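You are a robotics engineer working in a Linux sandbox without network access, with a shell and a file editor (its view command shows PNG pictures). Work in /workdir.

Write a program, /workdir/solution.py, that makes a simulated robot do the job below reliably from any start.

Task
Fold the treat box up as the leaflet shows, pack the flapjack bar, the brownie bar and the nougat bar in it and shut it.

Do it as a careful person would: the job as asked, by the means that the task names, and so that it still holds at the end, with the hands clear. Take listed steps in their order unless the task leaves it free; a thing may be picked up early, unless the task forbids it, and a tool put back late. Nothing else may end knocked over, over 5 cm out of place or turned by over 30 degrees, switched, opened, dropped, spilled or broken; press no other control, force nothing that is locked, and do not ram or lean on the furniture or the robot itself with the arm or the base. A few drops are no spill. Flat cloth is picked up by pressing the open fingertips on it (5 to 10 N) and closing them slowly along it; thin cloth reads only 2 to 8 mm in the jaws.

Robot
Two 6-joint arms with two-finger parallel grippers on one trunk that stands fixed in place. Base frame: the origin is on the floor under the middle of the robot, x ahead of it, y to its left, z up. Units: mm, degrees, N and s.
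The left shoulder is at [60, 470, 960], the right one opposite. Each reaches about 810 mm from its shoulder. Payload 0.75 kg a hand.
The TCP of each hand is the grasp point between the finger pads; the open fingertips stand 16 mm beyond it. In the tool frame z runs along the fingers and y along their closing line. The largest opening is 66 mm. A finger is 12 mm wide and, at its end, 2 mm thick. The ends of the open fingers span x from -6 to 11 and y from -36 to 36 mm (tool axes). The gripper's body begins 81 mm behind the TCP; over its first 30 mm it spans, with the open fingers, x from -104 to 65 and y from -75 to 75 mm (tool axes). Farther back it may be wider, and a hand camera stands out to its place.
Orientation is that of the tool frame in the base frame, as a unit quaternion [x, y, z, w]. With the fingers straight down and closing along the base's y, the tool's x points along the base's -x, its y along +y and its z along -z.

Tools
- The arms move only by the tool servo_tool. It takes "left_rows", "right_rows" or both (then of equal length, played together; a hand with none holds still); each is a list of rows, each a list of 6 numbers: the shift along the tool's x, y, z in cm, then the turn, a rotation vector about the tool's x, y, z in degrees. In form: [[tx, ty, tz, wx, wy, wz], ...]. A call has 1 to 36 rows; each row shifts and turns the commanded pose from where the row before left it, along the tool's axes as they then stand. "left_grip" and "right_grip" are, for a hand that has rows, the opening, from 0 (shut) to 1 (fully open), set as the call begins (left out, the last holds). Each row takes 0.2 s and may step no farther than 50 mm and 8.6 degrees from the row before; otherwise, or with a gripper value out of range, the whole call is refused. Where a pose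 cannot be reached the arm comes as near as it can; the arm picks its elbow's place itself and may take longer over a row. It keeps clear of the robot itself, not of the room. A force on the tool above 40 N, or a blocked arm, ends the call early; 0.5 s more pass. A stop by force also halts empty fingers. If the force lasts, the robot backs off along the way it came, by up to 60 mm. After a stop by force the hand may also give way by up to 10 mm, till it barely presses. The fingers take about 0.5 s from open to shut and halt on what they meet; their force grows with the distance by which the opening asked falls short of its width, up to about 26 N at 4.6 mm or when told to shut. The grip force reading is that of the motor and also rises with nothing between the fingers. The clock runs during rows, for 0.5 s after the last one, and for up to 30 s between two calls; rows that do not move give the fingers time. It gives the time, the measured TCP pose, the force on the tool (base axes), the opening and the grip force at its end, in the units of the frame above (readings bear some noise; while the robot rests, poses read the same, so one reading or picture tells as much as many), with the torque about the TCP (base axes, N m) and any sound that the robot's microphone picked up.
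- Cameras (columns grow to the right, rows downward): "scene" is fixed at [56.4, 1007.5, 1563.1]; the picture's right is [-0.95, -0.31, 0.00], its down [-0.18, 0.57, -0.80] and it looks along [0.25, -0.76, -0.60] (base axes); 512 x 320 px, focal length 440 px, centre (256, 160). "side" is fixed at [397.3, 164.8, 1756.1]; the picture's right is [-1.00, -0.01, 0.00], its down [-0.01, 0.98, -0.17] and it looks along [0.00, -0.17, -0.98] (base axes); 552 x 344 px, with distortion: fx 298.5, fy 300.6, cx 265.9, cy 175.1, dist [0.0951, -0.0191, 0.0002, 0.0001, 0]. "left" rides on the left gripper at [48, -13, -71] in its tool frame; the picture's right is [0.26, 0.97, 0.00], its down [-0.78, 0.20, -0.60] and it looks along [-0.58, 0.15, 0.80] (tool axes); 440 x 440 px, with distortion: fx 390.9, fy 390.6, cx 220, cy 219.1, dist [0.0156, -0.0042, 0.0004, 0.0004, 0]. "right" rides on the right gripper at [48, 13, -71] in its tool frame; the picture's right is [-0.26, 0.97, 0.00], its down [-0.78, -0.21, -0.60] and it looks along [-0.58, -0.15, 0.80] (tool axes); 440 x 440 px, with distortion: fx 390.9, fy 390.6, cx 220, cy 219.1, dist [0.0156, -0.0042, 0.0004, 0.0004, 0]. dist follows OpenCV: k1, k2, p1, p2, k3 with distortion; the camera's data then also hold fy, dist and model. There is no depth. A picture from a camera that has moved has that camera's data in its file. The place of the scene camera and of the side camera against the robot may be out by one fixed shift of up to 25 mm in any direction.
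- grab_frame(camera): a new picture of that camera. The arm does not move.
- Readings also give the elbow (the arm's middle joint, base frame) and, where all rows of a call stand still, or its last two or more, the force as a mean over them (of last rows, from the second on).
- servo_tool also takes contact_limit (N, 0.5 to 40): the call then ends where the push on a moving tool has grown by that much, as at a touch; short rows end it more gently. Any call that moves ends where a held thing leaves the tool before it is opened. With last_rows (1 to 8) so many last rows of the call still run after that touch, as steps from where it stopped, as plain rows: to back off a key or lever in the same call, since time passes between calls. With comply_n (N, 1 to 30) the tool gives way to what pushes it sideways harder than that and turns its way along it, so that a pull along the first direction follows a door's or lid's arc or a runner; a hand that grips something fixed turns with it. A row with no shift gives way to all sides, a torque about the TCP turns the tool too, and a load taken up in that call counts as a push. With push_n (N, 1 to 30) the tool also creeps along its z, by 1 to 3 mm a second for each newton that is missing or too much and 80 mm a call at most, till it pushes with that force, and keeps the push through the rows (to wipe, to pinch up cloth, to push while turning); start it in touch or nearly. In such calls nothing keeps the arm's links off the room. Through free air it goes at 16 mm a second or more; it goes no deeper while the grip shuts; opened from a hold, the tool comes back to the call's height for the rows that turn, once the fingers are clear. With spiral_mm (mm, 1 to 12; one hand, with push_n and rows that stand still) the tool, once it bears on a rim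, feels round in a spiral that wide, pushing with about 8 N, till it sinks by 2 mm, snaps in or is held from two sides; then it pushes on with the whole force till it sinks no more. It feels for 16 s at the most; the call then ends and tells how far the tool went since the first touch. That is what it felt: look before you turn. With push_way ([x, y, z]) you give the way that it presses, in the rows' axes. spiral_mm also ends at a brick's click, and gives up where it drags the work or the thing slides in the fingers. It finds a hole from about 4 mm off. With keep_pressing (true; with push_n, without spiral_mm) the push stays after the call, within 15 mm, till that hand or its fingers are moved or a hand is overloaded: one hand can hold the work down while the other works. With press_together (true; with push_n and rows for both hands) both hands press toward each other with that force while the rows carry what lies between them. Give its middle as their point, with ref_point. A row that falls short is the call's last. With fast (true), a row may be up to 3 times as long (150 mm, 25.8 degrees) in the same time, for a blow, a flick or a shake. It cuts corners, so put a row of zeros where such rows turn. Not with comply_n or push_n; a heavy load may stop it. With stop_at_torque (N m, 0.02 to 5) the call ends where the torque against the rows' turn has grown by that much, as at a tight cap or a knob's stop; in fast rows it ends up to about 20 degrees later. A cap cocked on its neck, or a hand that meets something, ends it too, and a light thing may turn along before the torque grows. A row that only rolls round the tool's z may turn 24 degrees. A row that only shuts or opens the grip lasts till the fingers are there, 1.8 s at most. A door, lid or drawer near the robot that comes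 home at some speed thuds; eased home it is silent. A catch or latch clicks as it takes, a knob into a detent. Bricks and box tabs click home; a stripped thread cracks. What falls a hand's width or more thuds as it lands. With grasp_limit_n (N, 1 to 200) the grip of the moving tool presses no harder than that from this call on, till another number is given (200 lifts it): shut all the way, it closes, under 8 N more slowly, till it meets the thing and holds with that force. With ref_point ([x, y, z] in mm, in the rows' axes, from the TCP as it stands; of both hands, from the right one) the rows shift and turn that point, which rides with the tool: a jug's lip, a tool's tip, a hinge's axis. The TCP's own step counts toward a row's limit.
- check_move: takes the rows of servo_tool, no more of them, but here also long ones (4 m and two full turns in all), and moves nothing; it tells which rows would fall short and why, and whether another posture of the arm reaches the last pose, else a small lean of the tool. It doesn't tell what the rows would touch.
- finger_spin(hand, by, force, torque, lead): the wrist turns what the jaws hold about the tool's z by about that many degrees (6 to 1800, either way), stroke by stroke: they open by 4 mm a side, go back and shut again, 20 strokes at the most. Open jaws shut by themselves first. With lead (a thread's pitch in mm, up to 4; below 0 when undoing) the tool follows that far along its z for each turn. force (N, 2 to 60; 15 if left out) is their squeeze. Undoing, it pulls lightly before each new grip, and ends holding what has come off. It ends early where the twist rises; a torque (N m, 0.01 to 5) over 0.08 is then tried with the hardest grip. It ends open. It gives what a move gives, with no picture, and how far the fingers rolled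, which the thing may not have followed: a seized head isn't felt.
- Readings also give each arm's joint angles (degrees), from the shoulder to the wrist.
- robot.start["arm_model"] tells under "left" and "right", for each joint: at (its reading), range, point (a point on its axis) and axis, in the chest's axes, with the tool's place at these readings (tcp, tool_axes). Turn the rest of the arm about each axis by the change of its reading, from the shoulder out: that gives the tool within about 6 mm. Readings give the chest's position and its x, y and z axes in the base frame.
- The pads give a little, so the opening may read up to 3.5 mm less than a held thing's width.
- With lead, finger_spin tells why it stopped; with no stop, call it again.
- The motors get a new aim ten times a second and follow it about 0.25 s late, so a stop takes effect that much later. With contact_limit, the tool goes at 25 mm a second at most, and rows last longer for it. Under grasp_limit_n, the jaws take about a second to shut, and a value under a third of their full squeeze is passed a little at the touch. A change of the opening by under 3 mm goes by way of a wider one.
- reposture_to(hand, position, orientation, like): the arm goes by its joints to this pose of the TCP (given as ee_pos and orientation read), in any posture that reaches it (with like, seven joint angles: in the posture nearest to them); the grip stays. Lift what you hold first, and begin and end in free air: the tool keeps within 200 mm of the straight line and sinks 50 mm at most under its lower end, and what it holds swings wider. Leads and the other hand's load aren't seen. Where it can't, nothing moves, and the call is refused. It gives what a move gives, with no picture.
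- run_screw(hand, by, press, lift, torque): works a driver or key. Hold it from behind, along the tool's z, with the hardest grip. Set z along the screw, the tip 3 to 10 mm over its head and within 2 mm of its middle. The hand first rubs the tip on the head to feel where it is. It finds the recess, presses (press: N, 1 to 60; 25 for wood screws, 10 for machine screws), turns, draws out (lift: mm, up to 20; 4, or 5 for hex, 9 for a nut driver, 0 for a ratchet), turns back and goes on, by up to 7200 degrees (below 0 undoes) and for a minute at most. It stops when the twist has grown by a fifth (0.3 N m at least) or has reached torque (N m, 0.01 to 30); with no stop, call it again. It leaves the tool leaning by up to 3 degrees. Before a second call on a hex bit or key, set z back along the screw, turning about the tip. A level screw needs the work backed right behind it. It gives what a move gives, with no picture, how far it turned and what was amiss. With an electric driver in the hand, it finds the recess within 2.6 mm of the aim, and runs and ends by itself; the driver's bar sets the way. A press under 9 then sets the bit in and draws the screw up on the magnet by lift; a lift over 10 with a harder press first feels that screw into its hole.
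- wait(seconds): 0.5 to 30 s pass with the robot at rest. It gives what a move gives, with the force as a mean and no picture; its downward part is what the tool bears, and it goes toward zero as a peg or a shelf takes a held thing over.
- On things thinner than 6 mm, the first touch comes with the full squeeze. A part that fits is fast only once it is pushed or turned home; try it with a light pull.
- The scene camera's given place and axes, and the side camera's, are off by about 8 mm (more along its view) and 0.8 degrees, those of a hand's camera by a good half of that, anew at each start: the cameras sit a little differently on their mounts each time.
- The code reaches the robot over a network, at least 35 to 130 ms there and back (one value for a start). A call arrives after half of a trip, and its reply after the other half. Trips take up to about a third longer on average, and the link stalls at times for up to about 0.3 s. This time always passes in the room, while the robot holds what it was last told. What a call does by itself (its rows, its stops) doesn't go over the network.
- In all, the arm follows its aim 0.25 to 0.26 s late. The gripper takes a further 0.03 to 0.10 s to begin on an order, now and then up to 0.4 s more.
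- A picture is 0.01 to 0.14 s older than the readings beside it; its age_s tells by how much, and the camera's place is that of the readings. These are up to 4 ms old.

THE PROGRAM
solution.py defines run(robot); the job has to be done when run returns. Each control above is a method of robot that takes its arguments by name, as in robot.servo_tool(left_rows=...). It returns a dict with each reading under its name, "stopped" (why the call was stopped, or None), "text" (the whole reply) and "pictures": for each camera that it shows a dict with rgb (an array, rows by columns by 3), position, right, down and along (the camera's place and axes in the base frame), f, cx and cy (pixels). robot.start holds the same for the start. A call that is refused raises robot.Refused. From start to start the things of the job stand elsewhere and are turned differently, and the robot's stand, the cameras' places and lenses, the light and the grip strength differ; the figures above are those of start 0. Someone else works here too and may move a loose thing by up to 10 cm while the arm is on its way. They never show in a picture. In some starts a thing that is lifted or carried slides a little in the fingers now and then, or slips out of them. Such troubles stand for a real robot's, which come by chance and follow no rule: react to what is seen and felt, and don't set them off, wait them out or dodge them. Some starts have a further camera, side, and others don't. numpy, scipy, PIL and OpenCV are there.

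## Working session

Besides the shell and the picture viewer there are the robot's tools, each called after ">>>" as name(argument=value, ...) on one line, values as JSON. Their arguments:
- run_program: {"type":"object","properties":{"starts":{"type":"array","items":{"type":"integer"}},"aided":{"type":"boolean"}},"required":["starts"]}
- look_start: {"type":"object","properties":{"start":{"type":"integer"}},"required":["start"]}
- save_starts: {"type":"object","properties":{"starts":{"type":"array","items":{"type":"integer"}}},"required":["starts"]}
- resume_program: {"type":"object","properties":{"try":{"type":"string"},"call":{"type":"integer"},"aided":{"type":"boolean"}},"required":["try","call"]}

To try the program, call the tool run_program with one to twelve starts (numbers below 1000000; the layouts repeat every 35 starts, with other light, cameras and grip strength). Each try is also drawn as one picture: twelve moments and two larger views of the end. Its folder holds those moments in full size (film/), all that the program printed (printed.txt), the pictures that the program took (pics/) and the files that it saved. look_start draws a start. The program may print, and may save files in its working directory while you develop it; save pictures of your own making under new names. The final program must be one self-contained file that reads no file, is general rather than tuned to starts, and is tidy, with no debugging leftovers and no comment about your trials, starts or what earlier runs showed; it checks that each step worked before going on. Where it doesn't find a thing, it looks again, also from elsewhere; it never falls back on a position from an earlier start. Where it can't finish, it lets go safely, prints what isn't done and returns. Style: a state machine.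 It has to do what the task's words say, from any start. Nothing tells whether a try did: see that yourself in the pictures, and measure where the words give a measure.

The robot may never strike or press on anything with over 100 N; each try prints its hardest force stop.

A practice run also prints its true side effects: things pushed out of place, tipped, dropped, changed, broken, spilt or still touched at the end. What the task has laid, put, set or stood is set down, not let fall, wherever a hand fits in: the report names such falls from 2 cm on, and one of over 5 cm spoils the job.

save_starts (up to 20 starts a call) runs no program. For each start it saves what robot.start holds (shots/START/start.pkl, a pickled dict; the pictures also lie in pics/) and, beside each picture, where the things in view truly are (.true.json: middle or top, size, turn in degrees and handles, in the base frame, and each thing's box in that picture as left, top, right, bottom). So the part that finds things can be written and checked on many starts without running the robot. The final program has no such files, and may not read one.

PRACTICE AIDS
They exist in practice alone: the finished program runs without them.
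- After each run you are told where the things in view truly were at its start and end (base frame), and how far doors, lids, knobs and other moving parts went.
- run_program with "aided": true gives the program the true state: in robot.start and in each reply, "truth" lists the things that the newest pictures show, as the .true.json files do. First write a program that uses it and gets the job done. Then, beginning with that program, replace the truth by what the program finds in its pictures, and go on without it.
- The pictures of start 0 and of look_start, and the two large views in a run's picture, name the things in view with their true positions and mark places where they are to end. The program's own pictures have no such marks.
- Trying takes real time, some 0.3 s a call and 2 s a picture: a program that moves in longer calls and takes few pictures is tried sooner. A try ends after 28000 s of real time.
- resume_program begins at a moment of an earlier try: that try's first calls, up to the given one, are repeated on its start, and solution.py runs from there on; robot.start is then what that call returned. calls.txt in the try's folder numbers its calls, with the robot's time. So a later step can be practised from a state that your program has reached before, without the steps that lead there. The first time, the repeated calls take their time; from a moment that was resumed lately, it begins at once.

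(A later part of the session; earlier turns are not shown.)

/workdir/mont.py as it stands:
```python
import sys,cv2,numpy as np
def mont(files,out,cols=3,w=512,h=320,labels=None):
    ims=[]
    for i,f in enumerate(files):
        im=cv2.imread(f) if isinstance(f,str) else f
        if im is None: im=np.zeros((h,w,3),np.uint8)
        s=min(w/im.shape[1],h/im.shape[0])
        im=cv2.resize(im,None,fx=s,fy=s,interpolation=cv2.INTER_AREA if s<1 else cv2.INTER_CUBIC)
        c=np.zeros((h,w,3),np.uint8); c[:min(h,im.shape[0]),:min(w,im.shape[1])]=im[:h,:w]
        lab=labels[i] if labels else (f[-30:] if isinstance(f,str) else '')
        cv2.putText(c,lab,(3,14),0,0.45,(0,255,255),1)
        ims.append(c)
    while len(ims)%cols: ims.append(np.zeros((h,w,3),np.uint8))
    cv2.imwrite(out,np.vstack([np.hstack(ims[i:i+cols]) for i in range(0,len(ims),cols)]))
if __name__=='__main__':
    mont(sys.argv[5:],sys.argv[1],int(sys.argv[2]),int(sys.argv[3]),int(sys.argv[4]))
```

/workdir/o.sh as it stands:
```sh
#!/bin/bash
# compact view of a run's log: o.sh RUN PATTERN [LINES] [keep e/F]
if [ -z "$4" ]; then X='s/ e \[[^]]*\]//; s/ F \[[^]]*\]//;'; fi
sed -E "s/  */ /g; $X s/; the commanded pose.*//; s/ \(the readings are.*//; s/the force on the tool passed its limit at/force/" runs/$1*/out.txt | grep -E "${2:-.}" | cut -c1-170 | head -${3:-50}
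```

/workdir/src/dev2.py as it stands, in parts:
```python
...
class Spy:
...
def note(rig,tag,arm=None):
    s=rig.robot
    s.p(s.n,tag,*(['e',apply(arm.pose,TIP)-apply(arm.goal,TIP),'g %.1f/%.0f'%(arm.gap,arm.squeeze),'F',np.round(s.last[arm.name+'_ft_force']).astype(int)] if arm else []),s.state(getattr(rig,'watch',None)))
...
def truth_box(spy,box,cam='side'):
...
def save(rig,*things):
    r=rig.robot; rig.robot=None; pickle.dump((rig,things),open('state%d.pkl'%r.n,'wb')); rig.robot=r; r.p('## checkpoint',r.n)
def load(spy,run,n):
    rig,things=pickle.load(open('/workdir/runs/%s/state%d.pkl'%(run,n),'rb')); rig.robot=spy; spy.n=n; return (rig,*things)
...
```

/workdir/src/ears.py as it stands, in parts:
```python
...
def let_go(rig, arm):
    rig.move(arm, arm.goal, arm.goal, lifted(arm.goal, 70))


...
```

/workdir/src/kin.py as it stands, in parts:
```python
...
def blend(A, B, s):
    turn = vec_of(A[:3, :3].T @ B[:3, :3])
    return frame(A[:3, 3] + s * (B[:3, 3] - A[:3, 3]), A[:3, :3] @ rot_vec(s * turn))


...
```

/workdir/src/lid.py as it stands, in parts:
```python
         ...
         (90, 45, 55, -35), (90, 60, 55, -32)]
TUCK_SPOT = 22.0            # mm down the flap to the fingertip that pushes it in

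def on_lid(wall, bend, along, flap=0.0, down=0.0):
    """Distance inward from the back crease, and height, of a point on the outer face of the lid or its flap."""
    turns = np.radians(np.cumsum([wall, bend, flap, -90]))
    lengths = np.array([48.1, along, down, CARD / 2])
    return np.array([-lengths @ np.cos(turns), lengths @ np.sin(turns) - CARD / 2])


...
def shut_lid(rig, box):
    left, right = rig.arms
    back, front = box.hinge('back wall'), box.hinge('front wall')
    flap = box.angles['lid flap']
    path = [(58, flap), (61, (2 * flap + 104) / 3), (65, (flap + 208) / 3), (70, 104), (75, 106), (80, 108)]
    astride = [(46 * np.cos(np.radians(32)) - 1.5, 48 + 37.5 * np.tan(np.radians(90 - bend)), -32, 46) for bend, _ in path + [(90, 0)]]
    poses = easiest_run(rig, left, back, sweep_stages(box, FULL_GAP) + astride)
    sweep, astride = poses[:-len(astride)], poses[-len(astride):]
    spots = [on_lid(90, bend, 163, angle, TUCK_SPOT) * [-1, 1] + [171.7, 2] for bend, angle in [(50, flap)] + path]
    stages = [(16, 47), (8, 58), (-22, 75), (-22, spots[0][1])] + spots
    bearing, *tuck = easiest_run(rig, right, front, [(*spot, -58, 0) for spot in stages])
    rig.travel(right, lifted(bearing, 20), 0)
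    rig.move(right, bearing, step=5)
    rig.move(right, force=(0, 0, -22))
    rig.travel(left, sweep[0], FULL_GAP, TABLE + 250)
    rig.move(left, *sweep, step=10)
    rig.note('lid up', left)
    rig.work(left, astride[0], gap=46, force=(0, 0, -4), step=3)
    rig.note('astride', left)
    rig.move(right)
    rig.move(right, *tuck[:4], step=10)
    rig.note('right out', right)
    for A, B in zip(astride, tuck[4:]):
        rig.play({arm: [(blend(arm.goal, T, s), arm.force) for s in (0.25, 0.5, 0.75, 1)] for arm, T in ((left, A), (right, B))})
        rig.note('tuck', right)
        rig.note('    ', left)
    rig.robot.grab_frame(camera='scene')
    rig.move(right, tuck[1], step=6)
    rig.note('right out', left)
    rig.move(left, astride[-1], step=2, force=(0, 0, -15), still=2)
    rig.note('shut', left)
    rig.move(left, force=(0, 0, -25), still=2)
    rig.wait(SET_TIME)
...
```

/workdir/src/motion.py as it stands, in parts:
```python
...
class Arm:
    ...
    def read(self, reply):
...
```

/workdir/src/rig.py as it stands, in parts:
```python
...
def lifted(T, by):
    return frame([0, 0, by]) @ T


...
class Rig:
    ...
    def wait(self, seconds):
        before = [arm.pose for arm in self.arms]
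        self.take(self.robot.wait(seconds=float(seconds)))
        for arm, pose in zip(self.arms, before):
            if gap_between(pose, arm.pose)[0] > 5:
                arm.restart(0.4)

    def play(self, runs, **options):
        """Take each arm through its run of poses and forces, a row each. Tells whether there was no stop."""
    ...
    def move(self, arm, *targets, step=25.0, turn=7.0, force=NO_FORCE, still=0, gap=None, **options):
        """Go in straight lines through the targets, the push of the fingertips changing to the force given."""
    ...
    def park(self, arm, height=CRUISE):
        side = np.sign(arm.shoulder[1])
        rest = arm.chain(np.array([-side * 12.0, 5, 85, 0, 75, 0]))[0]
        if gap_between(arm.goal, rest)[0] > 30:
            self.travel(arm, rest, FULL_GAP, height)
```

>>> resume_program(try="050_start27", call=499, aided=true)

```text
start 27: the program ran to its end; ended at 1077 s after 50 calls; force stops 1, the hardest at 44 N; side effects: none; picture: runs/051_start27/film.png
truly, at the start (base frame, mm): treat box middle [447.0, 51.0, 741.0], turned 0.0 degrees; flapjack bar middle [320.0, -190.0, 750.0], turned -71.0 degrees; treat box inside top [447.0, 52.0, 743.0], turned 0.0 degrees; brownie bar middle [450.0, -221.0, 750.0], turned -124.0 degrees; nougat bar middle [565.0, -273.0, 749.0], turned -108.0 degrees; treat box left side middle [326.0, 51.0, 741.0], turned to 0.0 degrees (shut 90.0, open 0.0); treat box left front ear middle [325.0, -61.0, 741.0], turned to -0.0 degrees (shut 90.0, open 0.0); treat box front wall middle [446.0, -60.0, 741.0], turned to -0.0 degrees (shut 90.0, open 0.0); treat box wall top middle [446.0, -88.0, 741.0], turned to -0.0 degrees (shut 90.0, open 0.0);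 treat box left back ear middle [327.0, 161.0, 741.0], turned to 0.0 degrees (shut 90.0, open 0.0); treat box inner wall middle [446.0, -114.0, 741.0], turned to 0.0 degrees (shut 90.0, open 0.0); treat box back wall middle [447.0, 161.0, 741.0], turned to -0.0 degrees (shut 90.0, open 0.0); treat box right side middle [567.0, 50.0, 741.0], turned to 0.0 degrees (shut 90.0, open 0.0); treat box right front ear middle [566.0, -63.0, 741.0], turned to -0.0 degrees (shut 90.0, open 0.0); treat box left lid wing middle [337.0, 271.0, 741.0], turned to 0.0 degrees (shut 90.0, open 0.0); treat box right back ear middle [568.0, 160.0, 741.0], turned to 0.0 degrees (shut 90.0, open 0.0)
truly, at the end (base frame, mm): treat box middle [419.0, 30.0, 741.0], turned 1.0 degrees; flapjack bar middle [321.0, -193.0, 750.0], turned -71.0 degrees; treat box inside top [419.0, 32.0, 743.0], turned 1.0 degrees; brownie bar middle [450.0, -221.0, 750.0], turned -124.0 degrees; nougat bar middle [565.0, -273.0, 749.0], turned -108.0 degrees; thumb screw middle [465.0, 465.0, 763.0], turned 90.0 degrees; thumb screw middle [525.0, 465.0, 763.0], turned 90.0 degrees; treat box lid flap middle [418.0, 84.0, 945.0], turned to 48.6 degrees (shut 90.0, open 0.0); treat box lid middle [418.0, 124.0, 858.0], turned to 53.1 degrees (shut 90.0, open 0.0); treat box right lid wing middle [509.0, 106.0, 856.0], turned to 93.7 degrees (shut 90.0, open 0.0); parts pad middle [465.0, 540.0, 750.0], turned -90.0 degrees; camera cover middle [493.0, 570.0, 755.0], turned -90.0 degrees; face plate middle [390.0, 570.0, 761.0], turned -90.0 degrees; treat box left lid wing middle [327.0, 104.0, 856.0], turned to 94.6 degrees (shut 90.0, open 0.0); treat box back wall middle [418.0, 131.0, 761.0], turned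 to 52.6 degrees (shut 90.0, open 0.0); treat box right back ear middle [488.0, 115.0, 766.0], turned to 88.5 degrees (shut 90.0, open 0.0)
truly, parts that move: treat box left side turns from 90 (shut) to 0 (open) degrees: 0 at the start, 0 to 90.6 on the way, 89.2 at the end; treat box left front ear turns from 90 (shut) to 0 (open) degrees: -0 at the start, -0 to 94.7 on the way, 89.6 at the end; treat box front wall turns from 90 (shut) to 0 (open) degrees: -0 at the start, -0 to 90.6 on the way, 89.4 at the end; treat box wall top turns from 90 (shut) to 0 (open) degrees: -0 at the start, -0 to 97.8 on the way, 89.6 at the end; treat box left back ear turns from 90 (shut) to 0 (open) degrees: 0 at the start, 0 to 90.1 on the way, 86.6 at the end; treat box inner wall turns from 90 (shut) to 0 (open) degrees: 0 at the start, -0.2 to 109.6 on the way, 89.5 at the end; treat box back wall turns from 90 (shut) to 0 (open) degrees: -0 at the start, -0.4 to 90.5 on the way, 52.6 at the end; treat box right side turns from 90 (shut) to 0 (open) degrees: 0 at the start, 0 to 90.3 on the way, 89.2 at the end
```

```bash
cd /workdir && ./o.sh 051 "." 60 1; tail -5 runs/051*/printed.txt
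```

```text
505 flap held e [ 0.7 -0.8 -0.8] g 2.0/30 F [-6 2 5] [416, 54] 0 RB=88 lid=-0 flap=63
507 raised e [1.8 0.2 0.2] g 2.0/30 F [-6 8 0] [416, 54] 0 RB=88 B=66 lid=17 flap=49
510 back released e [ 2.8 -2.9 -0.4] g 66.1/0 F [-1 1 -5] [416, 54] 0 LB=87 RB=88 B=27 flap=56
511 lifted [416, 54] 0 LB=87 RB=88 B=27 flap=56
514 back up e [ 4.8 0.6 -0.9] g 0.0/24 F [-6 5 3] [416, 53] 0 RB=90 B=90 lid=15 RW=94
515 back left e [ 0.9 -3.3 -3.1] g 0.0/24 F [-6 -1 3] [416, 53] 0 LB=87 RB=89 B=42
521 ready [416, 53] 0 RB=89 B=41 lid=5 LW=95 RW=94 flap=56
## checkpoint 521
526 lid up e [3.8 3.9 0.5] g 65.9/0 F [-7 8 3] [416, 53] 0 B=90 lid=57 flap=56
527 astride e [3. 0.7 1.4] g 45.9/0 F [ 7 -5 -2] [416, 53] 0 B=90 lid=55 flap=56
529 right out e [ 1.7 -0.4 -1.2] g 0.0/0 F [-7 -6 0] [416, 53] 0 B=90 lid=55 flap=56
530 tuck e [0.2 2.5 1.4] g 0.0/0 F [1 1 4] [416, 53] 0 B=90 lid=55 flap=64
530 e [1.8 1.6 1.4] g 45.7/0 F [ 4 -3 -1] [416, 53] 0 B=90 lid=55 flap=64
531 tuck e [ 0.8 1. -0.4] g 0.0/0 F [2 0 2] [416, 53] 0 B=90 lid=63 flap=67
531 e [ 0.8 2.4 -2.7] g 46.1/1 F [-2 1 6] [416, 53] 0 B=90 lid=63 flap=67
532 tuck e [ 1.5 -1. 0.9] g 0.0/0 F [-2 -3 3] [415, 53] 0 B=89 lid=68 flap=69
532 e [ 0.8 1.9 -2.2] g 45.9/1 F [0 1 4] [415, 53] 0 B=89 lid=68 flap=69
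533 tuck e [ 3.1 -2.1 -1. ] g 0.0/0 F [-6 -7 3] [417, 54] 1 B=87 lid=76 flap=80
533 e [ 1.9 3. -2.1] g 45.7/0 F [0 1 7] [417, 54] 1 B=87 lid=76 flap=80
534 tuck e [ 4.4 -1.1 4.7] g 0.0/0 F [-4 -6 8] [417, 54] 1 B=86 lid=80 flap=77
534 e [ 2.4 3.6 -1. ] g 45.7/0 F [-5 6 10] [417, 54] 1 B=86 lid=80 flap=77
535 tuck e [ 8. 1.3 18.5] g 0.0/1 F [-10 -14 17] [420, 56] 1 B=86 lid=81 flap=76
535 e [5.1 5.4 2.1] g 45.9/1 F [-4 5 13] [420, 56] 1 B=86 lid=81 flap=76
537 right out e [ 4.7 4.6 -1.1] g 46.3/2 F [-2 2 7] [421, 56] 1 B=87 lid=85 flap=60
538 shut e [4.8 2.9 1.8] g 47.5/5 F [-4 4 20] [421, 56] 1 B=89 lid=87 flap=36
540 pressed e [5. 1.8 1.5] g 48.2/7 F [ 1 1 24] [421, 56] 1 B=90 lid=87 flap=29
## checkpoint 540
542 lid released e [ 3.5 3.1 -0.7] g 52.2/0 F [-2 1 -3] [419, 31] 1 B=60 lid=57 flap=49
543 later [419, 31] 1 B=59 lid=57 flap=49
549 end [419, 30] 1 B=53 lid=53 flap=49
## checkpoint 549
```

```bash
cd /workdir && python - <<'E'
s=open('src/lid.py').read()
s=s.replace("TUCK_SPOT = 22.0","TUCK_SPOT = 24.0")
s=s.replace("path = [(58, flap), (61, (2 * flap + 104) / 3), (65, (flap + 208) / 3), (70, 104), (75, 106), (80, 108)]",
"path = [(60, angle) for angle in np.linspace(flap, 110, 5)] + [(66, 110), (72, 110), (78, 110), (82, 110)]")
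s=s.replace("spots = [on_lid(90, bend, 163, angle, TUCK_SPOT) * [-1, 1] + [171.7, 2] for bend, angle in [(50, flap)] + path]",
"spots = [on_lid(90, bend - 2, 163, angle, TUCK_SPOT) * [-1, 1] + [172 + 4 * (angle - flap) / (110 - flap), 2]\n             for bend, angle in [(50, flap)] + path]")
s=s.replace("""    for A, B in zip(astride, tuck[4:]):
        rig.play({arm: [(blend(arm.goal, T, s), arm.force) for s in (0.25, 0.5, 0.75, 1)] for arm, T in ((left, A), (right, B))})
""","""    for A, B, (_, angle) in zip(astride, tuck[4:], path):
        push = front[:3, 0] * (angle - flap) / 9
        rig.play({arm: [(blend(arm.goal, T, s), force) for s in (0.25, 0.5, 0.75, 1)]
                  for arm, T, force in ((left, A, left.force), (right, B, push))})
""")
open('src/lid.py','w').write(s)
E
cat > solution.py <<'E'
import sys; sys.path.insert(0,'/workdir/src')
from lid import *
from dev2 import *
def run(robot):
    spy=Spy(robot); rig,box=load(spy,'051_start27',521)
    rig.watch=['back wall','lid','lid flap']
    shut_lid(rig,box); save(rig,box)
    rig.move(rig.left,gap=52)
    let_go(rig, rig.left)
    rig.note('lid released', rig.left)
    rig.wait(30);rig.note('later')
    rig.move(rig.right,lifted(rig.right.goal,40))
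    for a in rig.arms: rig.park(a,TABLE+200)
    truth_box(spy,box);rig.note('end');save(rig,box)
E
```

```text
(no output)
```

>>> resume_program(try="051_start27", call=521, aided=true)

```text
start 27: the program ran to its end; ended at 1081 s after 31 calls; force stops 0; side effects: none; picture: runs/052_start27/film.png
truly, at the start (base frame, mm): treat box middle [447.0, 51.0, 741.0], turned 0.0 degrees; flapjack bar middle [320.0, -190.0, 750.0], turned -71.0 degrees; treat box inside top [447.0, 52.0, 743.0], turned 0.0 degrees; brownie bar middle [450.0, -221.0, 750.0], turned -124.0 degrees; nougat bar middle [565.0, -273.0, 749.0], turned -108.0 degrees; treat box left side middle [326.0, 51.0, 741.0], turned to 0.0 degrees (shut 90.0, open 0.0); treat box left front ear middle [325.0, -61.0, 741.0], turned to -0.0 degrees (shut 90.0, open 0.0); treat box front wall middle [446.0, -60.0, 741.0], turned to -0.0 degrees (shut 90.0, open 0.0); treat box wall top middle [446.0, -88.0, 741.0], turned to -0.0 degrees (shut 90.0, open 0.0); treat box left back ear middle [327.0, 161.0, 741.0], turned to 0.0 degrees (shut 90.0, open 0.0); treat box inner wall middle [446.0, -114.0, 741.0], turned to 0.0 degrees (shut 90.0, open 0.0); treat box back wall middle [447.0, 161.0, 741.0], turned to -0.0 degrees (shut 90.0, open 0.0); treat box right side middle [567.0, 50.0, 741.0], turned to 0.0 degrees (shut 90.0, open 0.0); treat box right front ear middle [566.0, -63.0, 741.0], turned to -0.0 degrees (shut 90.0, open 0.0); treat box left lid wing middle [337.0, 271.0, 741.0], turned to 0.0 degrees (shut 90.0, open 0.0); treat box right back ear middle [568.0, 160.0, 741.0], turned to 0.0 degrees (shut 90.0, open 0.0)
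truly, at the end (base frame, mm): flapjack bar middle [321.0, -193.0, 750.0], turned -71.0 degrees; treat box inside top [416.0, 56.0, 743.0], turned 0.0 degrees; brownie bar middle [450.0, -221.0, 750.0], turned -124.0 degrees; nougat bar middle [565.0, -273.0, 749.0], turned -108.0 degrees; thumb screw middle [465.0, 465.0, 763.0], turned 90.0 degrees; thumb screw middle [525.0, 465.0, 763.0], turned 90.0 degrees; parts pad middle [465.0, 540.0, 750.0], turned -90.0 degrees; camera cover middle [493.0, 570.0, 755.0], turned -90.0 degrees; face plate middle [390.0, 570.0, 761.0], turned -90.0 degrees; treat box back wall middle [416.0, 142.0, 766.0], turned to 87.5 degrees (shut 90.0, open 0.0); treat box lid middle [416.0, 62.0, 787.0], turned to 94.2 degrees (shut 90.0, open 0.0); treat box right lid wing middle [507.0, 59.0, 768.0], turned to 92.5 degrees (shut 90.0, open 0.0); treat box right side middle [513.0, 54.0, 766.0], turned to 89.6 degrees (shut 90.0, open 0.0)
truly, parts that move: treat box left side turns from 90 (shut) to 0 (open) degrees: 0 at the start, 0 to 89.6 on the way, 89.6 at the end; treat box left front ear turns from 90 (shut) to 0 (open) degrees: -0 at the start, -0 to -0 on the way, -0 at the end; treat box front wall turns from 90 (shut) to 0 (open) degrees: -0 at the start, -0 to 90.5 on the way, 89.4 at the end; treat box wall top turns from 90 (shut) to 0 (open) degrees: -0 at the start, -0 to 88.4 on the way, 88.2 at the end; treat box left back ear turns from 90 (shut) to 0 (open) degrees: 0 at the start, 0 to 90.1 on the way, 89.4 at the end; treat box inner wall turns from 90 (shut) to 0 (open) degrees: 0 at the start, 0 to 91.7 on the way, 91 at the end; treat box back wall turns from 90 (shut) to 0 (open) degrees: -0 at the start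, -0.1 to 90.5 on the way, 87.5 at the end; treat box right side turns from 90 (shut) to 0 (open) degrees: 0 at the start, 0 to 89.6 on the way, 89.6 at the end
```

```bash
cd /workdir && ./o.sh 052 "." 60 1; tail -5 runs/052*/printed.txt
```

```text
526 lid up e [3.8 4.2 0.4] g 65.7/0 F [-7 7 3] [416, 53] 0 B=90 lid=56 flap=56
527 astride e [3.2 0.3 1. ] g 45.9/1 F [2 0 4] [416, 53] 0 B=90 lid=58 flap=56
529 right out e [ 1.6 -0.6 -1. ] g 0.0/0 F [-7 -6 1] [416, 53] 0 B=90 lid=59 flap=56
530 tuck e [-0.1 1.4 0.9] g 0.0/0 F [1 1 3] [416, 53] 0 B=90 lid=59 flap=56
530 e [2.5 1. 0.1] g 46.1/2 F [0 0 4] [416, 53] 0 B=90 lid=59 flap=56
531 tuck e [0. 1.3 1.4] g 0.0/0 F [-6 -6 4] [415, 53] 0 B=90 lid=59 flap=60
531 e [2.4 1. 0. ] g 46.1/1 F [ 0 -1 4] [415, 53] 0 B=90 lid=59 flap=60
532 tuck e [0.1 0.5 1.3] g 0.0/1 F [-5 -6 3] [415, 53] 0 B=90 lid=60 flap=75
532 e [ 2.1 1.6 -0.2] g 45.9/1 F [1 0 4] [415, 53] 0 B=90 lid=60 flap=75
533 tuck e [1.1 0.4 1.7] g 0.0/0 F [ -7 -10 3] [416, 53] 0 B=88 lid=62 flap=91
533 e [ 2.7 3.4 -0.5] g 45.7/0 F [0 1 6] [416, 53] 0 B=88 lid=62 flap=91
534 tuck e [ 2.5 -0.6 1.8] g 0.0/0 F [ -8 -12 3] [417, 53] 1 B=86 lid=64 flap=106
534 e [ 3.7 5.4 -0.6] g 45.5/0 F [-1 3 7] [417, 53] 1 B=86 lid=64 flap=106
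535 tuck e [2.5 1.3 2.7] g 0.0/0 F [ 3 -4 4] [418, 54] 0 B=84 lid=71 flap=110
535 e [4.3 4.9 0.4] g 46.1/1 F [-3 4 10] [418, 54] 0 B=84 lid=71 flap=110
536 tuck e [1.5 0.5 3. ] g 0.0/0 F [ 3 -2 3] [417, 55] 0 B=85 lid=76 flap=108
536 e [4.5 4.4 0.8] g 46.6/3 F [-1 3 9] [417, 55] 0 B=85 lid=76 flap=108
537 tuck e [ 1.3 -0. 1.7] g 0.0/0 F [ 0 -5 3] [417, 55] 0 tilt1 B=86 lid=83 flap=108
537 e [5.3 4.7 0.1] g 46.8/3 F [ 1 2 10] [417, 55] 0 tilt1 B=86 lid=83 flap=108
538 tuck e [0.5 0.3 0.1] g 0.0/0 F [-7 -9 4] [416, 56] 0 tilt2 B=87 lid=88 flap=107
538 e [ 4.9 5.2 -0.2] g 46.6/3 F [0 4 9] [416, 56] 0 tilt2 B=87 lid=88 flap=107
540 right out e [ 4.7 4.3 -1.9] g 46.3/1 F [-1 1 6] [416, 56] 0 B=87 lid=88 flap=90
541 shut e [ 4.3 3.7 -1.9] g 47.2/4 F [-5 5 18] [416, 57] 0 B=89 lid=93 flap=87
543 pressed e [ 4.6 2.5 -2.1] g 47.5/5 F [-3 5 22] [416, 56] 0 B=90 lid=92 flap=88
## checkpoint 543
545 lid released e [ 4.6 0.2 -0.6] g 51.7/0 F [ 0 2 -4] [416, 55] 0 B=88 lid=94 flap=86
546 later [416, 55] 0 B=88 lid=94 flap=86
552 end [416, 55] 0 B=88 lid=94
## checkpoint 552
```

View /workdir/runs/052_start27/film.png

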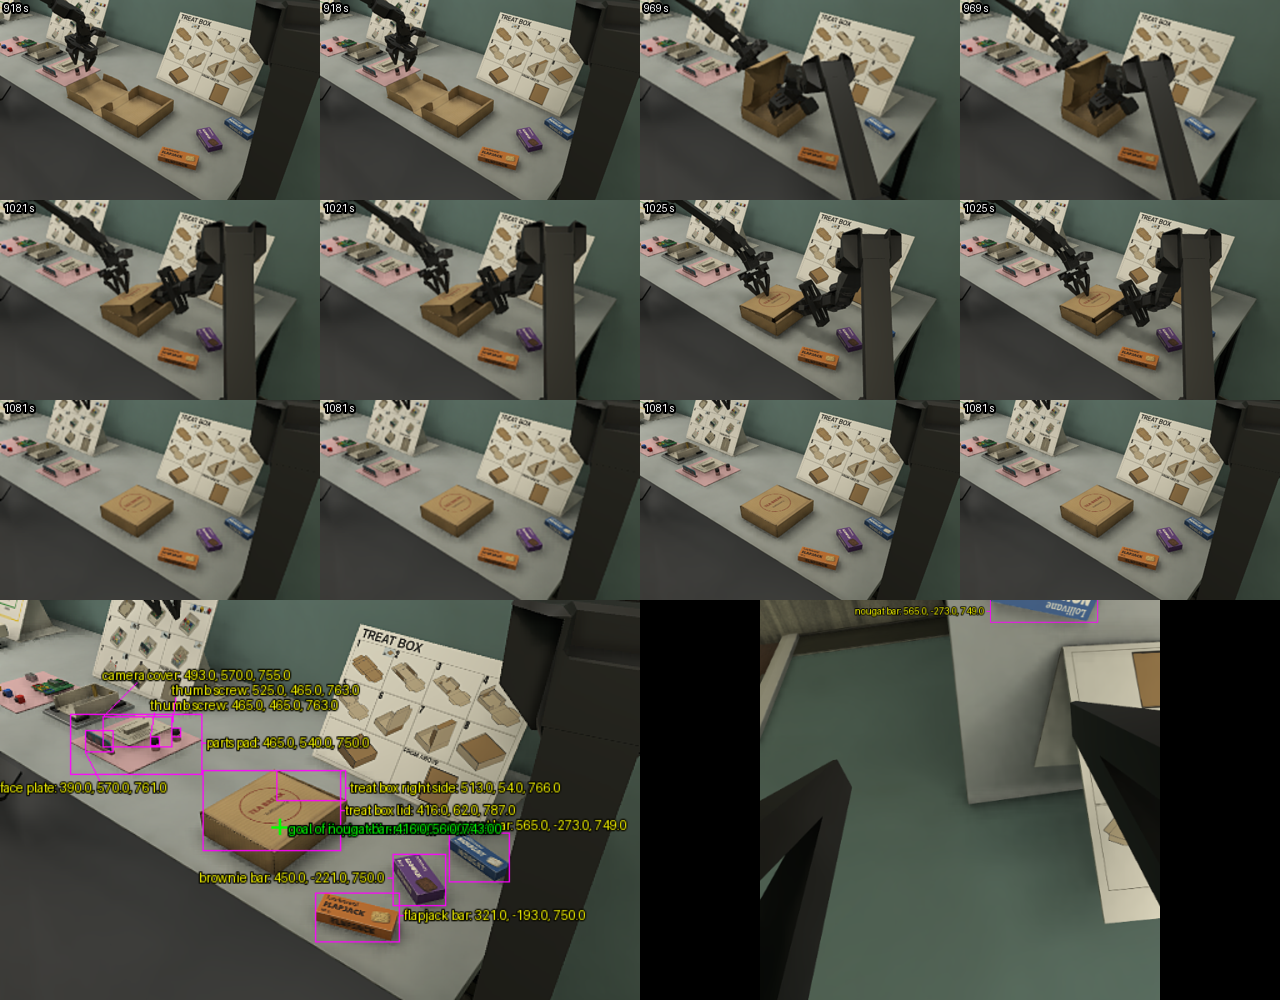

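```bash
cd /workdir && cat t5.py t6.py src/dev0.py; python t6.py 2>&1 | tail -30
```

```text
from mosaic import *
from scipy.optimize import least_squares
np.set_printoptions(suppress=True,linewidth=200)
def fingerpts(g):
    x0,x1,a,b,c,d,th,zt=g; P=[];N=[];T=[]
    for s in (1,-1):
        for t in np.linspace(.2,.8,8): P.append([x0+t*(x1-x0),s*33,zt]);T.append([1,0,0]);N.append([0,-s,1])
        for L in np.linspace(2,24,12):
            P.append([x0-a*L,s*(33+b*L),zt-L]);T.append([-a,s*b,-1]);N.append([-1,-s,0])
        for L in np.linspace(2,12,8):
            P.append([x1+c*L,s*(33+th+d*L),zt-L]);T.append([c,s*d,-1]);N.append([1,0,0])
    return np.array(P),np.array(T),np.array(N)
def edges(p,C,g,rad):
    P,T,N=fingerpts(g); L=np.log(cv2.GaussianBlur(p['rgb'].astype(np.float32).mean(2),(0,0),.7)+60)
    u=proj(p,C,P); t=proj(p,C,P+T)-u; n=np.stack([t[:,1],-t[:,0]],1); n/=np.linalg.norm(n,axis=1)[:,None]
    n*=np.sign(((proj(p,C,P+N)-u)*n).sum(1))[:,None]
    s=np.arange(-rad-5,rad+5.1,.25); U=u[:,None]+s[None,:,None]*n[:,None]
    pr=map_coordinates(L,[U[...,1],U[...,0]],order=1,cval=np.nan)
    R=np.nan_to_num(gaussian_filter1d(pr,4,axis=1,order=1))[:,20:-20]; j=R.argmax(1); ok=R.max(1)>.012
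    return u+s[20:-20][j][:,None]*n,n,ok
pics=[]
for s in range(40):
    d=pickle.load(open(f'shots/{s}/start.pkl','rb'))
    for h in SHOULDER: pics.append((s,h,d['pictures'][h]))
g=np.array([-1.4,7.1,.343,0.09,.4,-.2,6,16]); X=np.zeros((len(pics),6)); sig=np.array([2.5]*3+[.3]*3)
cam=lambda h,x:frame(x[:3])@CAM[h]@frame(R=rot_vec(x[3:]))
for rad in [40,25,15,8,4,3,3,3,3]:
    H=0;bb=0;M=[]
    for i,(s,h,p) in enumerate(pics):
        u,n,ok=edges(p,cam(h,X[i]),g,rad)
        f=lambda x,g:((proj(p,cam(h,x),fingerpts(g)[0])-u)*n).sum(1)*ok
        X[i]=least_squares(lambda x:np.r_[f(x,g),x/sig*.5],X[i],loss='cauchy',f_scale=rad/4,max_nfev=8).x
        r=f(X[i],g); M.append(np.median(abs(r[ok])) if ok.sum()>45 else 9)
        if M[-1]>max(.3,rad/8): continue
        Jx=np.array([(f(X[i]+e*1e-3,g)-r)/1e-3 for e in np.eye(6)]).T; Jg=np.array([(f(X[i],g+e*1e-4)-r)/1e-4 for e in np.eye(8)]).T
        S=np.linalg.inv(Jx@np.diag(sig**2)@Jx.T+np.diag(.25+r*r)); H=H+Jg.T@S@Jg; bb=bb+Jg.T@S@(r-Jx@X[i])
    if rad<=8: g=g-np.linalg.solve(H+np.diag([1,1,100,100,100,100,1,1]),bb)
    M=np.array(M); good=M<.3
    print(rad,np.round(g,3),np.median(M),good.sum(),np.round(X[good].mean(0),2) if good.any() else '',np.round(X[good].std(0),2) if good.any() else '')
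for i,(s,h,p) in enumerate(pics):
    if s in(4,27,33): print(s,h,np.round(X[i],2),round(M[i],2))
ims=[]
for i,(s,h,p) in enumerate(pics):
    if s in(33,):
        im=cv2.resize((255*(p['rgb'][...,::-1]/255.)**.5).astype(np.uint8),None,fx=1.6,fy=1.6,interpolation=cv2.INTER_CUBIC)
        for u in proj(p,cam(h,X[i]),fingerpts(g)[0]): cv2.circle(im,tuple(int(x) for x in (u+.5)*1.6),1,(0,0,255),-1)
        ims.append(im)
cv2.imwrite('tmp/a.png',np.hstack(ims))
import sys; sys.path.insert(0,'src')
from dev0 import *
from scipy.optimize import least_squares
np.set_printoptions(suppress=True,linewidth=200)
out=pickle.load(open('tmp/fits.pkl','rb'))
Q0=np.array([0,40,70,0,60,0.])
for s in [4,27,33]:
    D=[o for o in out if o[0]==s and o[2]>190 and o[3]<.45]
    Q=[arm_joints(SHOULDER[o[1]],o[4],o[6]) for o in D]
    def res(X):
        r=[]
        for o,q in zip(D,Q):
            h=o[1]; x=X[:24] if h=='left' else X[24:48]
            T=frame(SHOULDER[h]+x[:3],rot_vec(x[21:24]))@arm_chain(np.zeros(3),q+x[3:9]+x[15:21]*np.radians(q-Q0))[0]@frame(x[9:12])@CAM[h]@frame(R=rot_vec(x[12:15]))@inverse(CAM[h])
            Bc=frame([400,50,740])@frame([*X[48:50],0],rot_z(X[50]))@frame([-400,-50,-740])
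            E=Bc@o[5]
            r.append(np.r_[E[:3,3]-T[:3,3],3*vec_of(E[:3,:3]@T[:3,:3].T)])
        return np.array(r)
    for name,idx in [('joints',range(3,15)),('+shift',range(15)),('+gain',range(3,21)),('+both',range(21)),('+shift+tilt',list(range(15))+[21,22])]:
        use=np.zeros(24);use[list(idx)]=1; use=np.r_[use,use,1,1,1]
        f=least_squares(lambda x:np.r_[res(x*use).ravel(),x[:48]*.05,x[48:]],np.zeros(51),loss='soft_l1')
        print(s,len(D),name.ljust(10),np.round(res(f.x*use).std(0)/[1,1,1,3,3,3],2),np.round(f.x[48:],1))
        if name in('+shift',): print('   ',list(np.round(f.x[list(idx)],2).tolist()),list(np.round(f.x[24:][list(idx)],2).tolist()))
from kin import *
import pickle
CAM={'left':frame([48,-13,-71],rot_vec([-31.2,-24.05,72.35])),'right':frame([48,13,-71],rot_vec([-25.75,-33.45,100.8]))}
def meas(r,h): return frame(r[h+'_ee_pos'],Rot.from_quat(r[h+'_orientation']).as_matrix())
def ori(head=0,lean=0,spin=0):
    "fingers point down, leaning by lean toward heading; spin about tool z"
    return rot_z(head)@rot_y(180-lean)@rot_z(spin)
def ok(h,T,m=3):
    q=arm_joints(SHOULDER[h],T)
    return q is not None and (q>JOINT_LOW+m).all() and (q<JOINT_HIGH-m).all() and q[2]>30
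class Bot:
    def __init__(s,robot):
        s.robot=robot; s.r=robot.start; s.cmd={h:meas(s.r,h) for h in SHOULDER}; s.log=[]
    def rows(s,h,poses):
        out=[];A=s.cmd[h]
        for B in poses:
            X=inverse(A)@B; out.append([float(x) for x in list(X[:3,3]/10)+list(vec_of(X[:3,:3]))]); A=B
        s.cmd[h]=A
        return out
    def go(s,h,T,step=30,turn=8,still=0,**k):
        A=s.cmd[h]; d,a=gap_between(A,T); n=int(max(1,np.ceil(d/step),np.ceil(a/turn)))
        poses=[blend(A,T,(i+1)/n) for i in range(n)]+[T]*still
        return s.play(h,poses,**k)
    def play(s,h,poses,**k):
        for i in range(0,len(poses),36):
            s.r=s.robot.servo_tool(**{h+'_rows':s.rows(h,poses[i:i+36])},**k)
            s.log.append(dict(kind='move',hand=h,path=poses[i:i+36],cmd=s.cmd[h].copy(),r=s.r))
            if s.r['stopped']: print('STOP',s.r['stopped']); break
        return s.r
    def pic(s,c):
        g=s.robot.grab_frame(camera=c)
        s.log.append(dict(kind='pic',cam=c,p=g['pictures'][c],truth=g.get('truth'),r=s.r))
        return g
    def save(s): pickle.dump(s.log,open('log.pkl','wb'))
4 32 joints     [0.59 0.47 0.42 0.13 0.11 0.12] [ 3.1 -0.5 -0.2]
4 32 +shift     [0.58 0.4  0.43 0.12 0.1  0.11] [ 0.   0.  -0.1]
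    [-6.03, -1.29, -2.98, 0.92, -0.24, -0.1, -2.32, -1.01, -0.87, -6.25, 2.15, 4.0, -0.45, 0.4, -1.32] [-2.84, 0.27, -0.04, 0.84, 0.24, -0.2, -2.62, -0.82, 0.07, -1.31, -0.42, 8.06, -0.37, -0.35, -0.11]
4 32 +gain      [0.59 0.49 0.38 0.13 0.1  0.1 ] [ 1.7 -0.4 -0.2]
4 32 +both      [0.57 0.37 0.36 0.12 0.08 0.1 ] [ 0.   0.  -0.1]
4 32 +shift+tilt [0.57 0.39 0.4  0.12 0.09 0.12] [ 0.   0.  -0.1]
27 39 joints     [0.61 0.56 0.44 0.15 0.13 0.08] [ 4.  -3.5 -1. ]
27 39 +shift     [0.47 0.46 0.46 0.11 0.13 0.06] [ 0.   0.  -0.3]
    [-8.25, 2.32, -1.28, 1.26, -0.4, 0.22, -3.65, -2.28, -0.52, 2.04, 0.65, -2.58, 0.32, 0.97, -1.19] [4.61, -2.75, -1.19, -0.36, -0.18, -0.02, 1.74, 0.9, 1.44, 1.72, 1.89, -2.13, 0.06, 0.02, 0.32]
27 39 +gain      [0.52 0.59 0.5  0.13 0.11 0.1 ] [ 1.7 -2.2 -0.9]
27 39 +both      [0.48 0.45 0.43 0.11 0.12 0.06] [ 0.  -0.  -0.3]
27 39 +shift+tilt [0.46 0.45 0.41 0.11 0.12 0.06] [ 0.   0.  -0.2]
33 37 joints     [0.5  0.38 0.47 0.09 0.1  0.07] [-1.1  5.6  0.4]
33 37 +shift     [0.43 0.32 0.42 0.08 0.1  0.06] [-0.  0.  0.]
    [3.65, -5.65, -1.08, -0.79, 0.37, -0.22, 3.93, 2.45, 0.54, 0.88, 1.57, -5.77, 0.09, 0.92, -0.52] [-3.32, -2.26, 0.02, 0.59, -0.14, 0.23, -0.85, -2.03, 2.06, 3.86, 2.45, -3.75, -0.07, -0.35, 0.83]
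33 37 +gain      [0.44 0.32 0.48 0.09 0.11 0.08] [-0.7  4.4  0.3]
33 37 +both      [0.39 0.3  0.35 0.07 0.09 0.07] [-0.  0.  0.]
33 37 +shift+tilt [0.36 0.27 0.36 0.08 0.09 0.06] [-0.   0.   0.1]
```

```bash
cd /workdir && ls shots/0 shots/0/pics; python -c "
from mont import mont
import glob
fs=[glob.glob('shots/%d/pics/*scene.png'%s)[0] for s in range(0,35,3)]
mont(fs,'tmp/a.png',3,512,320,[str(s) for s in range(0,35,3)])"
```

```text
shots/0:
pics
start.pkl

shots/0/pics:
000_left.json
000_left.png
000_left.true.json
000_right.json
000_right.png
000_right.true.json
000_scene.json
000_scene.png
000_scene.true.json
000_side.json
000_side.png
000_side.true.json
```

View /workdir/tmp/a.png

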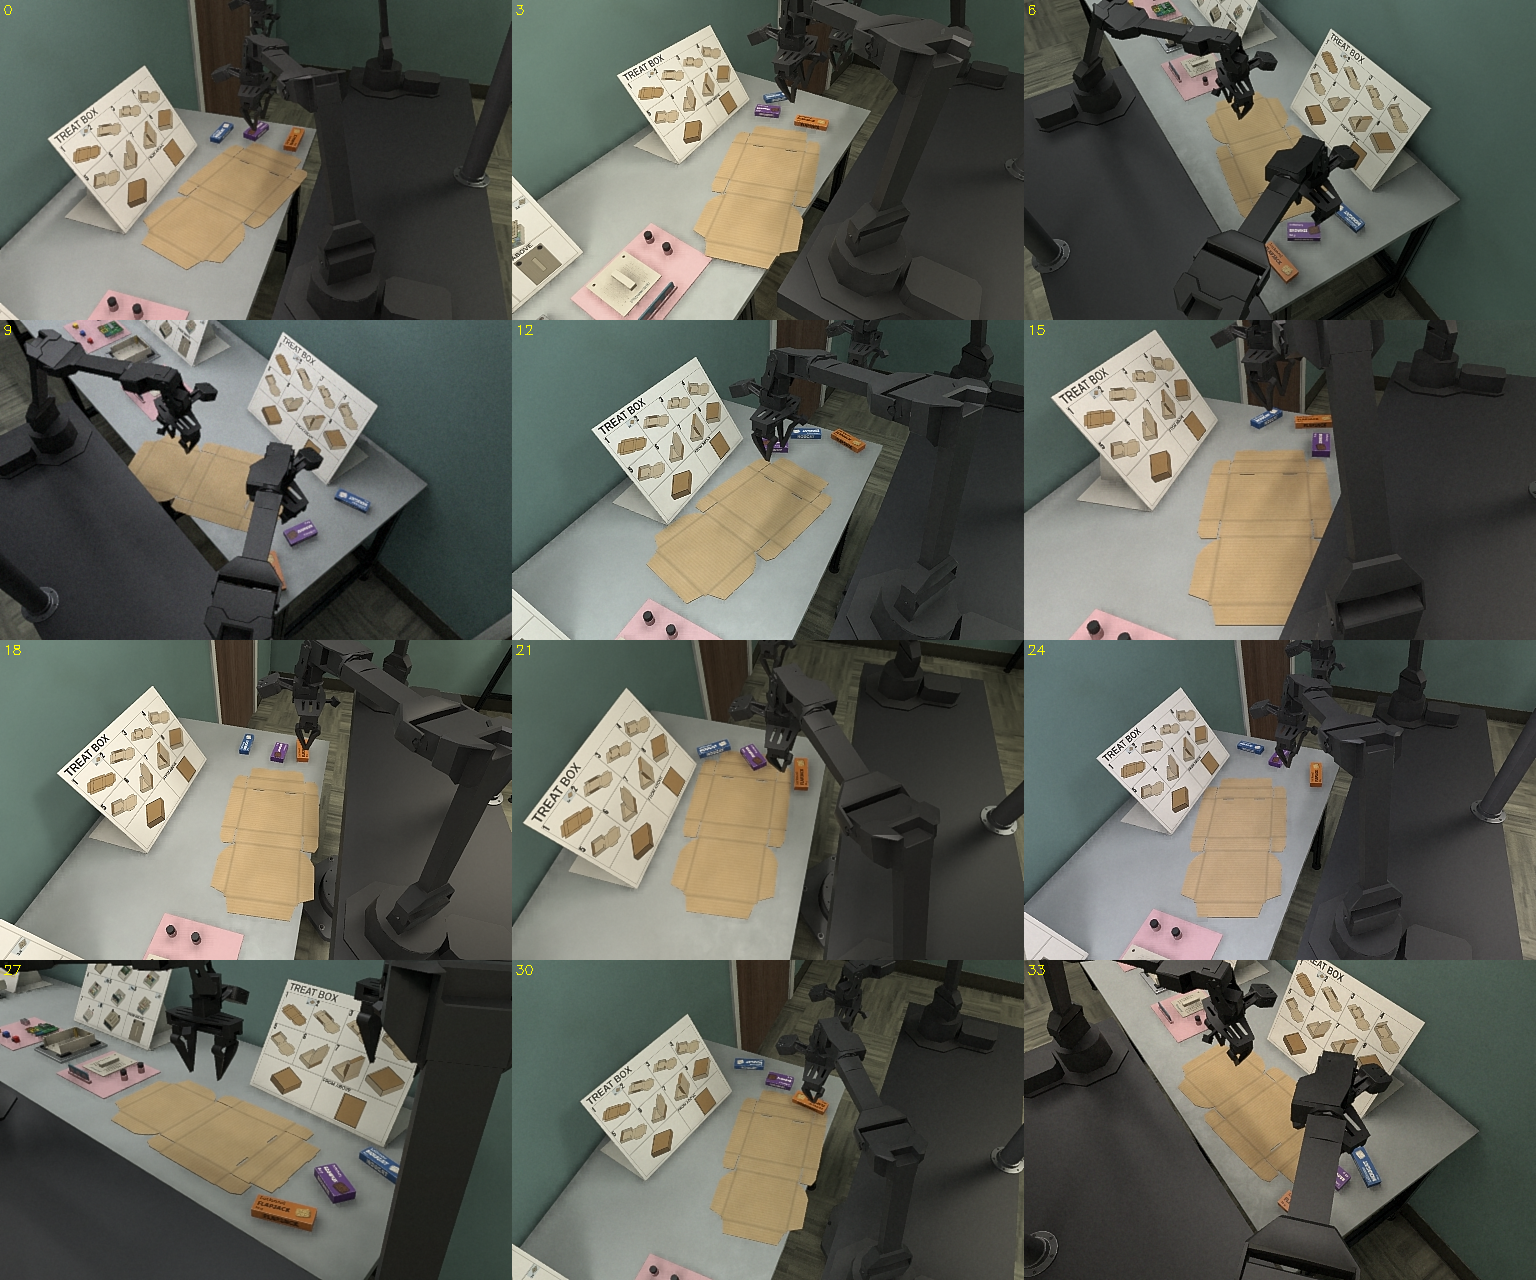

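```bash
cd /workdir && cat > t10.py <<'E'
import pickle,numpy as np,cv2
H={}
for s in range(40):
    d=pickle.load(open(f'shots/{s}/start.pkl','rb'))
    for c,p in d['pictures'].items():
        im=cv2.GaussianBlur(p['rgb'].astype(np.float32),(0,0),1.0).reshape(-1,3)
        im=im[im.max(1)>60]+6
        a=np.log(im[:,0]/im[:,1]); b=np.log(im[:,1]/im[:,2])
        k='hand' if c in('left','right') else 'scene'
        n,col=H.setdefault(k,[np.zeros((700,700)),np.zeros((700,700,3))])
        i=np.clip((350-b*250).astype(int),0,699); j=np.clip((350+a*250).astype(int),0,699)
        np.add.at(n,(i,j),1); np.add.at(col,(i,j),im)
out=[]
for k,(n,col) in H.items():
    c=col/(n[...,None]+1e-9); c=c/(c.max(2,keepdims=True)+1e-9)*np.clip(np.log(1+n)/np.log(1000),0,1)[...,None]**.7*255
    c=np.ascontiguousarray(c[...,::-1].astype(np.uint8))
    for v in np.arange(-1.2,1.3,.2):
        for w in np.arange(-1.2,1.3,.2): cv2.circle(c,(int(350+v*250),int(350-w*250)),1,(0,255,0),-1)
        cv2.putText(c,'%.1f'%v,(int(340+v*250),695),0,.35,(0,255,0)); cv2.putText(c,'%.1f'%v,(0,int(354-v*250)),0,.35,(0,255,0))
    cv2.putText(c,k,(50,20),0,.6,(255,255,255)); out.append(c)
cv2.imwrite('tmp/a.png',np.hstack(out))
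print({k:(v if k!='rgb' else 0) for k,v in p.items()}); print([s for s in range(40) if 'side' not in pickle.load(open(f'shots/{s}/start.pkl','rb'))['pictures']])
E
python t10.py; python -c "
import json;print(json.dumps(json.load(open('/workdir/shots/0/pics/000_scene.true.json')))[:1500])"
```

```text
{'position': array([ 531.1,   90.1, 1762.5]), 'right': array([-0.4988,  0.8667,  0.    ]), 'down': array([ 0.8533,  0.491 , -0.1756]), 'along': array([-0.1522, -0.0876, -0.9845]), 'f': 304.9, 'cx': 265.9, 'cy': 175.1, 'fy': 307.1, 'dist': array([ 0.0951, -0.0191,  0.0002,  0.0001,  0.    ]), 'model': 'radial', 'age_s': 0.1, 'rgb': 0}
[]
{"time_s": 0.0, "things": [{"name": "treat box", "centre": [395.0, 78.0, 742.0], "size": [193.0, 173.0, 3.0], "yaw": -17.0, "tilt": 0, "foot_top_z": [740.0, 743.0], "box": [200, 157, 287, 212]}, {"name": "flapjack bar", "centre": [302.0, -172.0, 750.0], "size": [115.0, 42.0, 20.0], "yaw": -92.0, "tilt": 0, "foot_top_z": [740.0, 760.0], "box": [283, 127, 305, 152]}, {"name": "treat box inside", "top": [395.0, 79.0, 743.0], "size": [166.0, 136.0], "yaw": -17.0}, {"name": "brownie bar", "centre": [437.0, -185.0, 750.0], "size": [90.0, 48.0, 21.0], "yaw": 74.0, "tilt": 0, "foot_top_z": [740.0, 761.0], "box": [243, 121, 269, 142]}, {"name": "nougat bar", "centre": [547.0, -144.0, 749.0], "size": [105.0, 36.0, 19.0], "yaw": -97.0, "tilt": 0, "foot_top_z": [740.0, 759.0], "box": [210, 122, 234, 144]}, {"name": "treat box left side", "centre": [279.0, 112.0, 742.0], "moves": "turns", "axis": [0.29, 0.96, 0.0], "pivot": [302.0, 105.0, 742.0], "now": -0.0, "shut_open": [90.0, 0.0], "box": [255, 178, 301, 218]}, {"name": "treat box front wall", "centre": [363.0, -28.0, 742.0], "moves": "turns", "axis": [-0.96, 0.29, 0.0], "pivot": [370.0, -5.0, 742.0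], "now": 0.0, "shut_open": [90.0, 0.0], "box": [235, 149, 296, 178]}, {"name": "treat box back wall", "centre": [427.0, 184.0, 742.0], "moves": "turns", "axis": [0.96, -0.29, 0.0], "pivot": [420.0, 161.0, 742.0], "now": -0.1, "shut_open": [90.0, 0.0], "box": [188, 186, 254, 223]}, {"name": "treat box left front ear", "centre": [247.0, 5.0, 
```

View /workdir/tmp/a.png

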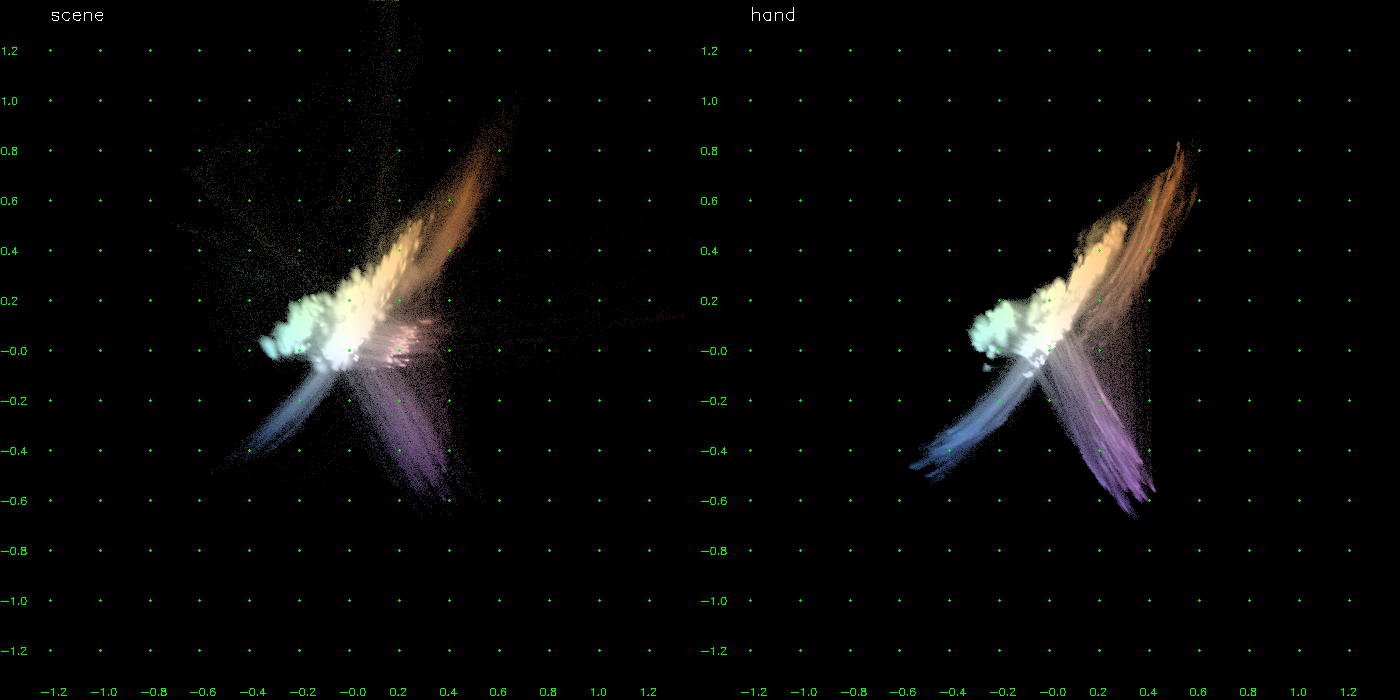

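```bash
cd /workdir && time python t5.py | tail -8; cat t7.py | head -30
```

```text
3 [-1.284  8.359  0.353  0.096  0.212  0.406  2.534 15.192] 0.05763598767060618 70 [ 0.05  0.31 -0.05  0.01  0.09 -0.04] [3.66 2.78 4.68 0.19 0.27 0.27]
3 [-1.293  8.364  0.352  0.096  0.212  0.409  2.49  15.194] 0.0926433893212883 70 [ 0.01  0.32 -0.   -0.01  0.08 -0.04] [3.69 2.81 4.68 0.18 0.23 0.26]
4 left [-5.65  3.02  3.85 -0.52 -0.16 -0.45] 0.15
4 right [-1.37 -0.88  7.08 -0.1  -0.12 -0.71] 9.0
27 left [ 3.28  1.81 -3.68  0.12  0.23 -0.06] 0.08
27 right [ 1.92  0.88 -2.65  0.08  0.3  -0.06] 0.08
33 left [ 1.69  2.49 -6.09  0.04  0.36  0.16] 0.08
33 right [ 4.24  1.35 -4.93  0.01  0.22  0.01] 0.09
from mosaic import *
from mont import mont
ims=[]
for s in range(0,35):
    d=pickle.load(open(f'shots/{s}/start.pkl','rb')); p=d['pictures']['side']
    C=frame(p['position'],np.array([p['right'],p['down'],p['along']]).T)
    X,Y=np.meshgrid(np.arange(800,140,-10/3),np.arange(600,-420,-10/3),indexing='ij')
    u=proj(p,C,np.stack([X,Y,X*0+740],-1)).astype(np.float32); im=cv2.remap(p['rgb'],u[...,0],u[...,1],cv2.INTER_LINEAR)[...,::-1].copy()
    for x in (250,600): im[int((800-x)*.3),::4]=(0,0,255)
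    im[::4,180]=(0,0,255)
    ims.append(im)
mont(ims,'tmp/a.png',5,306,198,[str(i) for i in range(35)])
real	0m9.086s
user	0m9.003s
sys	0m0.162s
```

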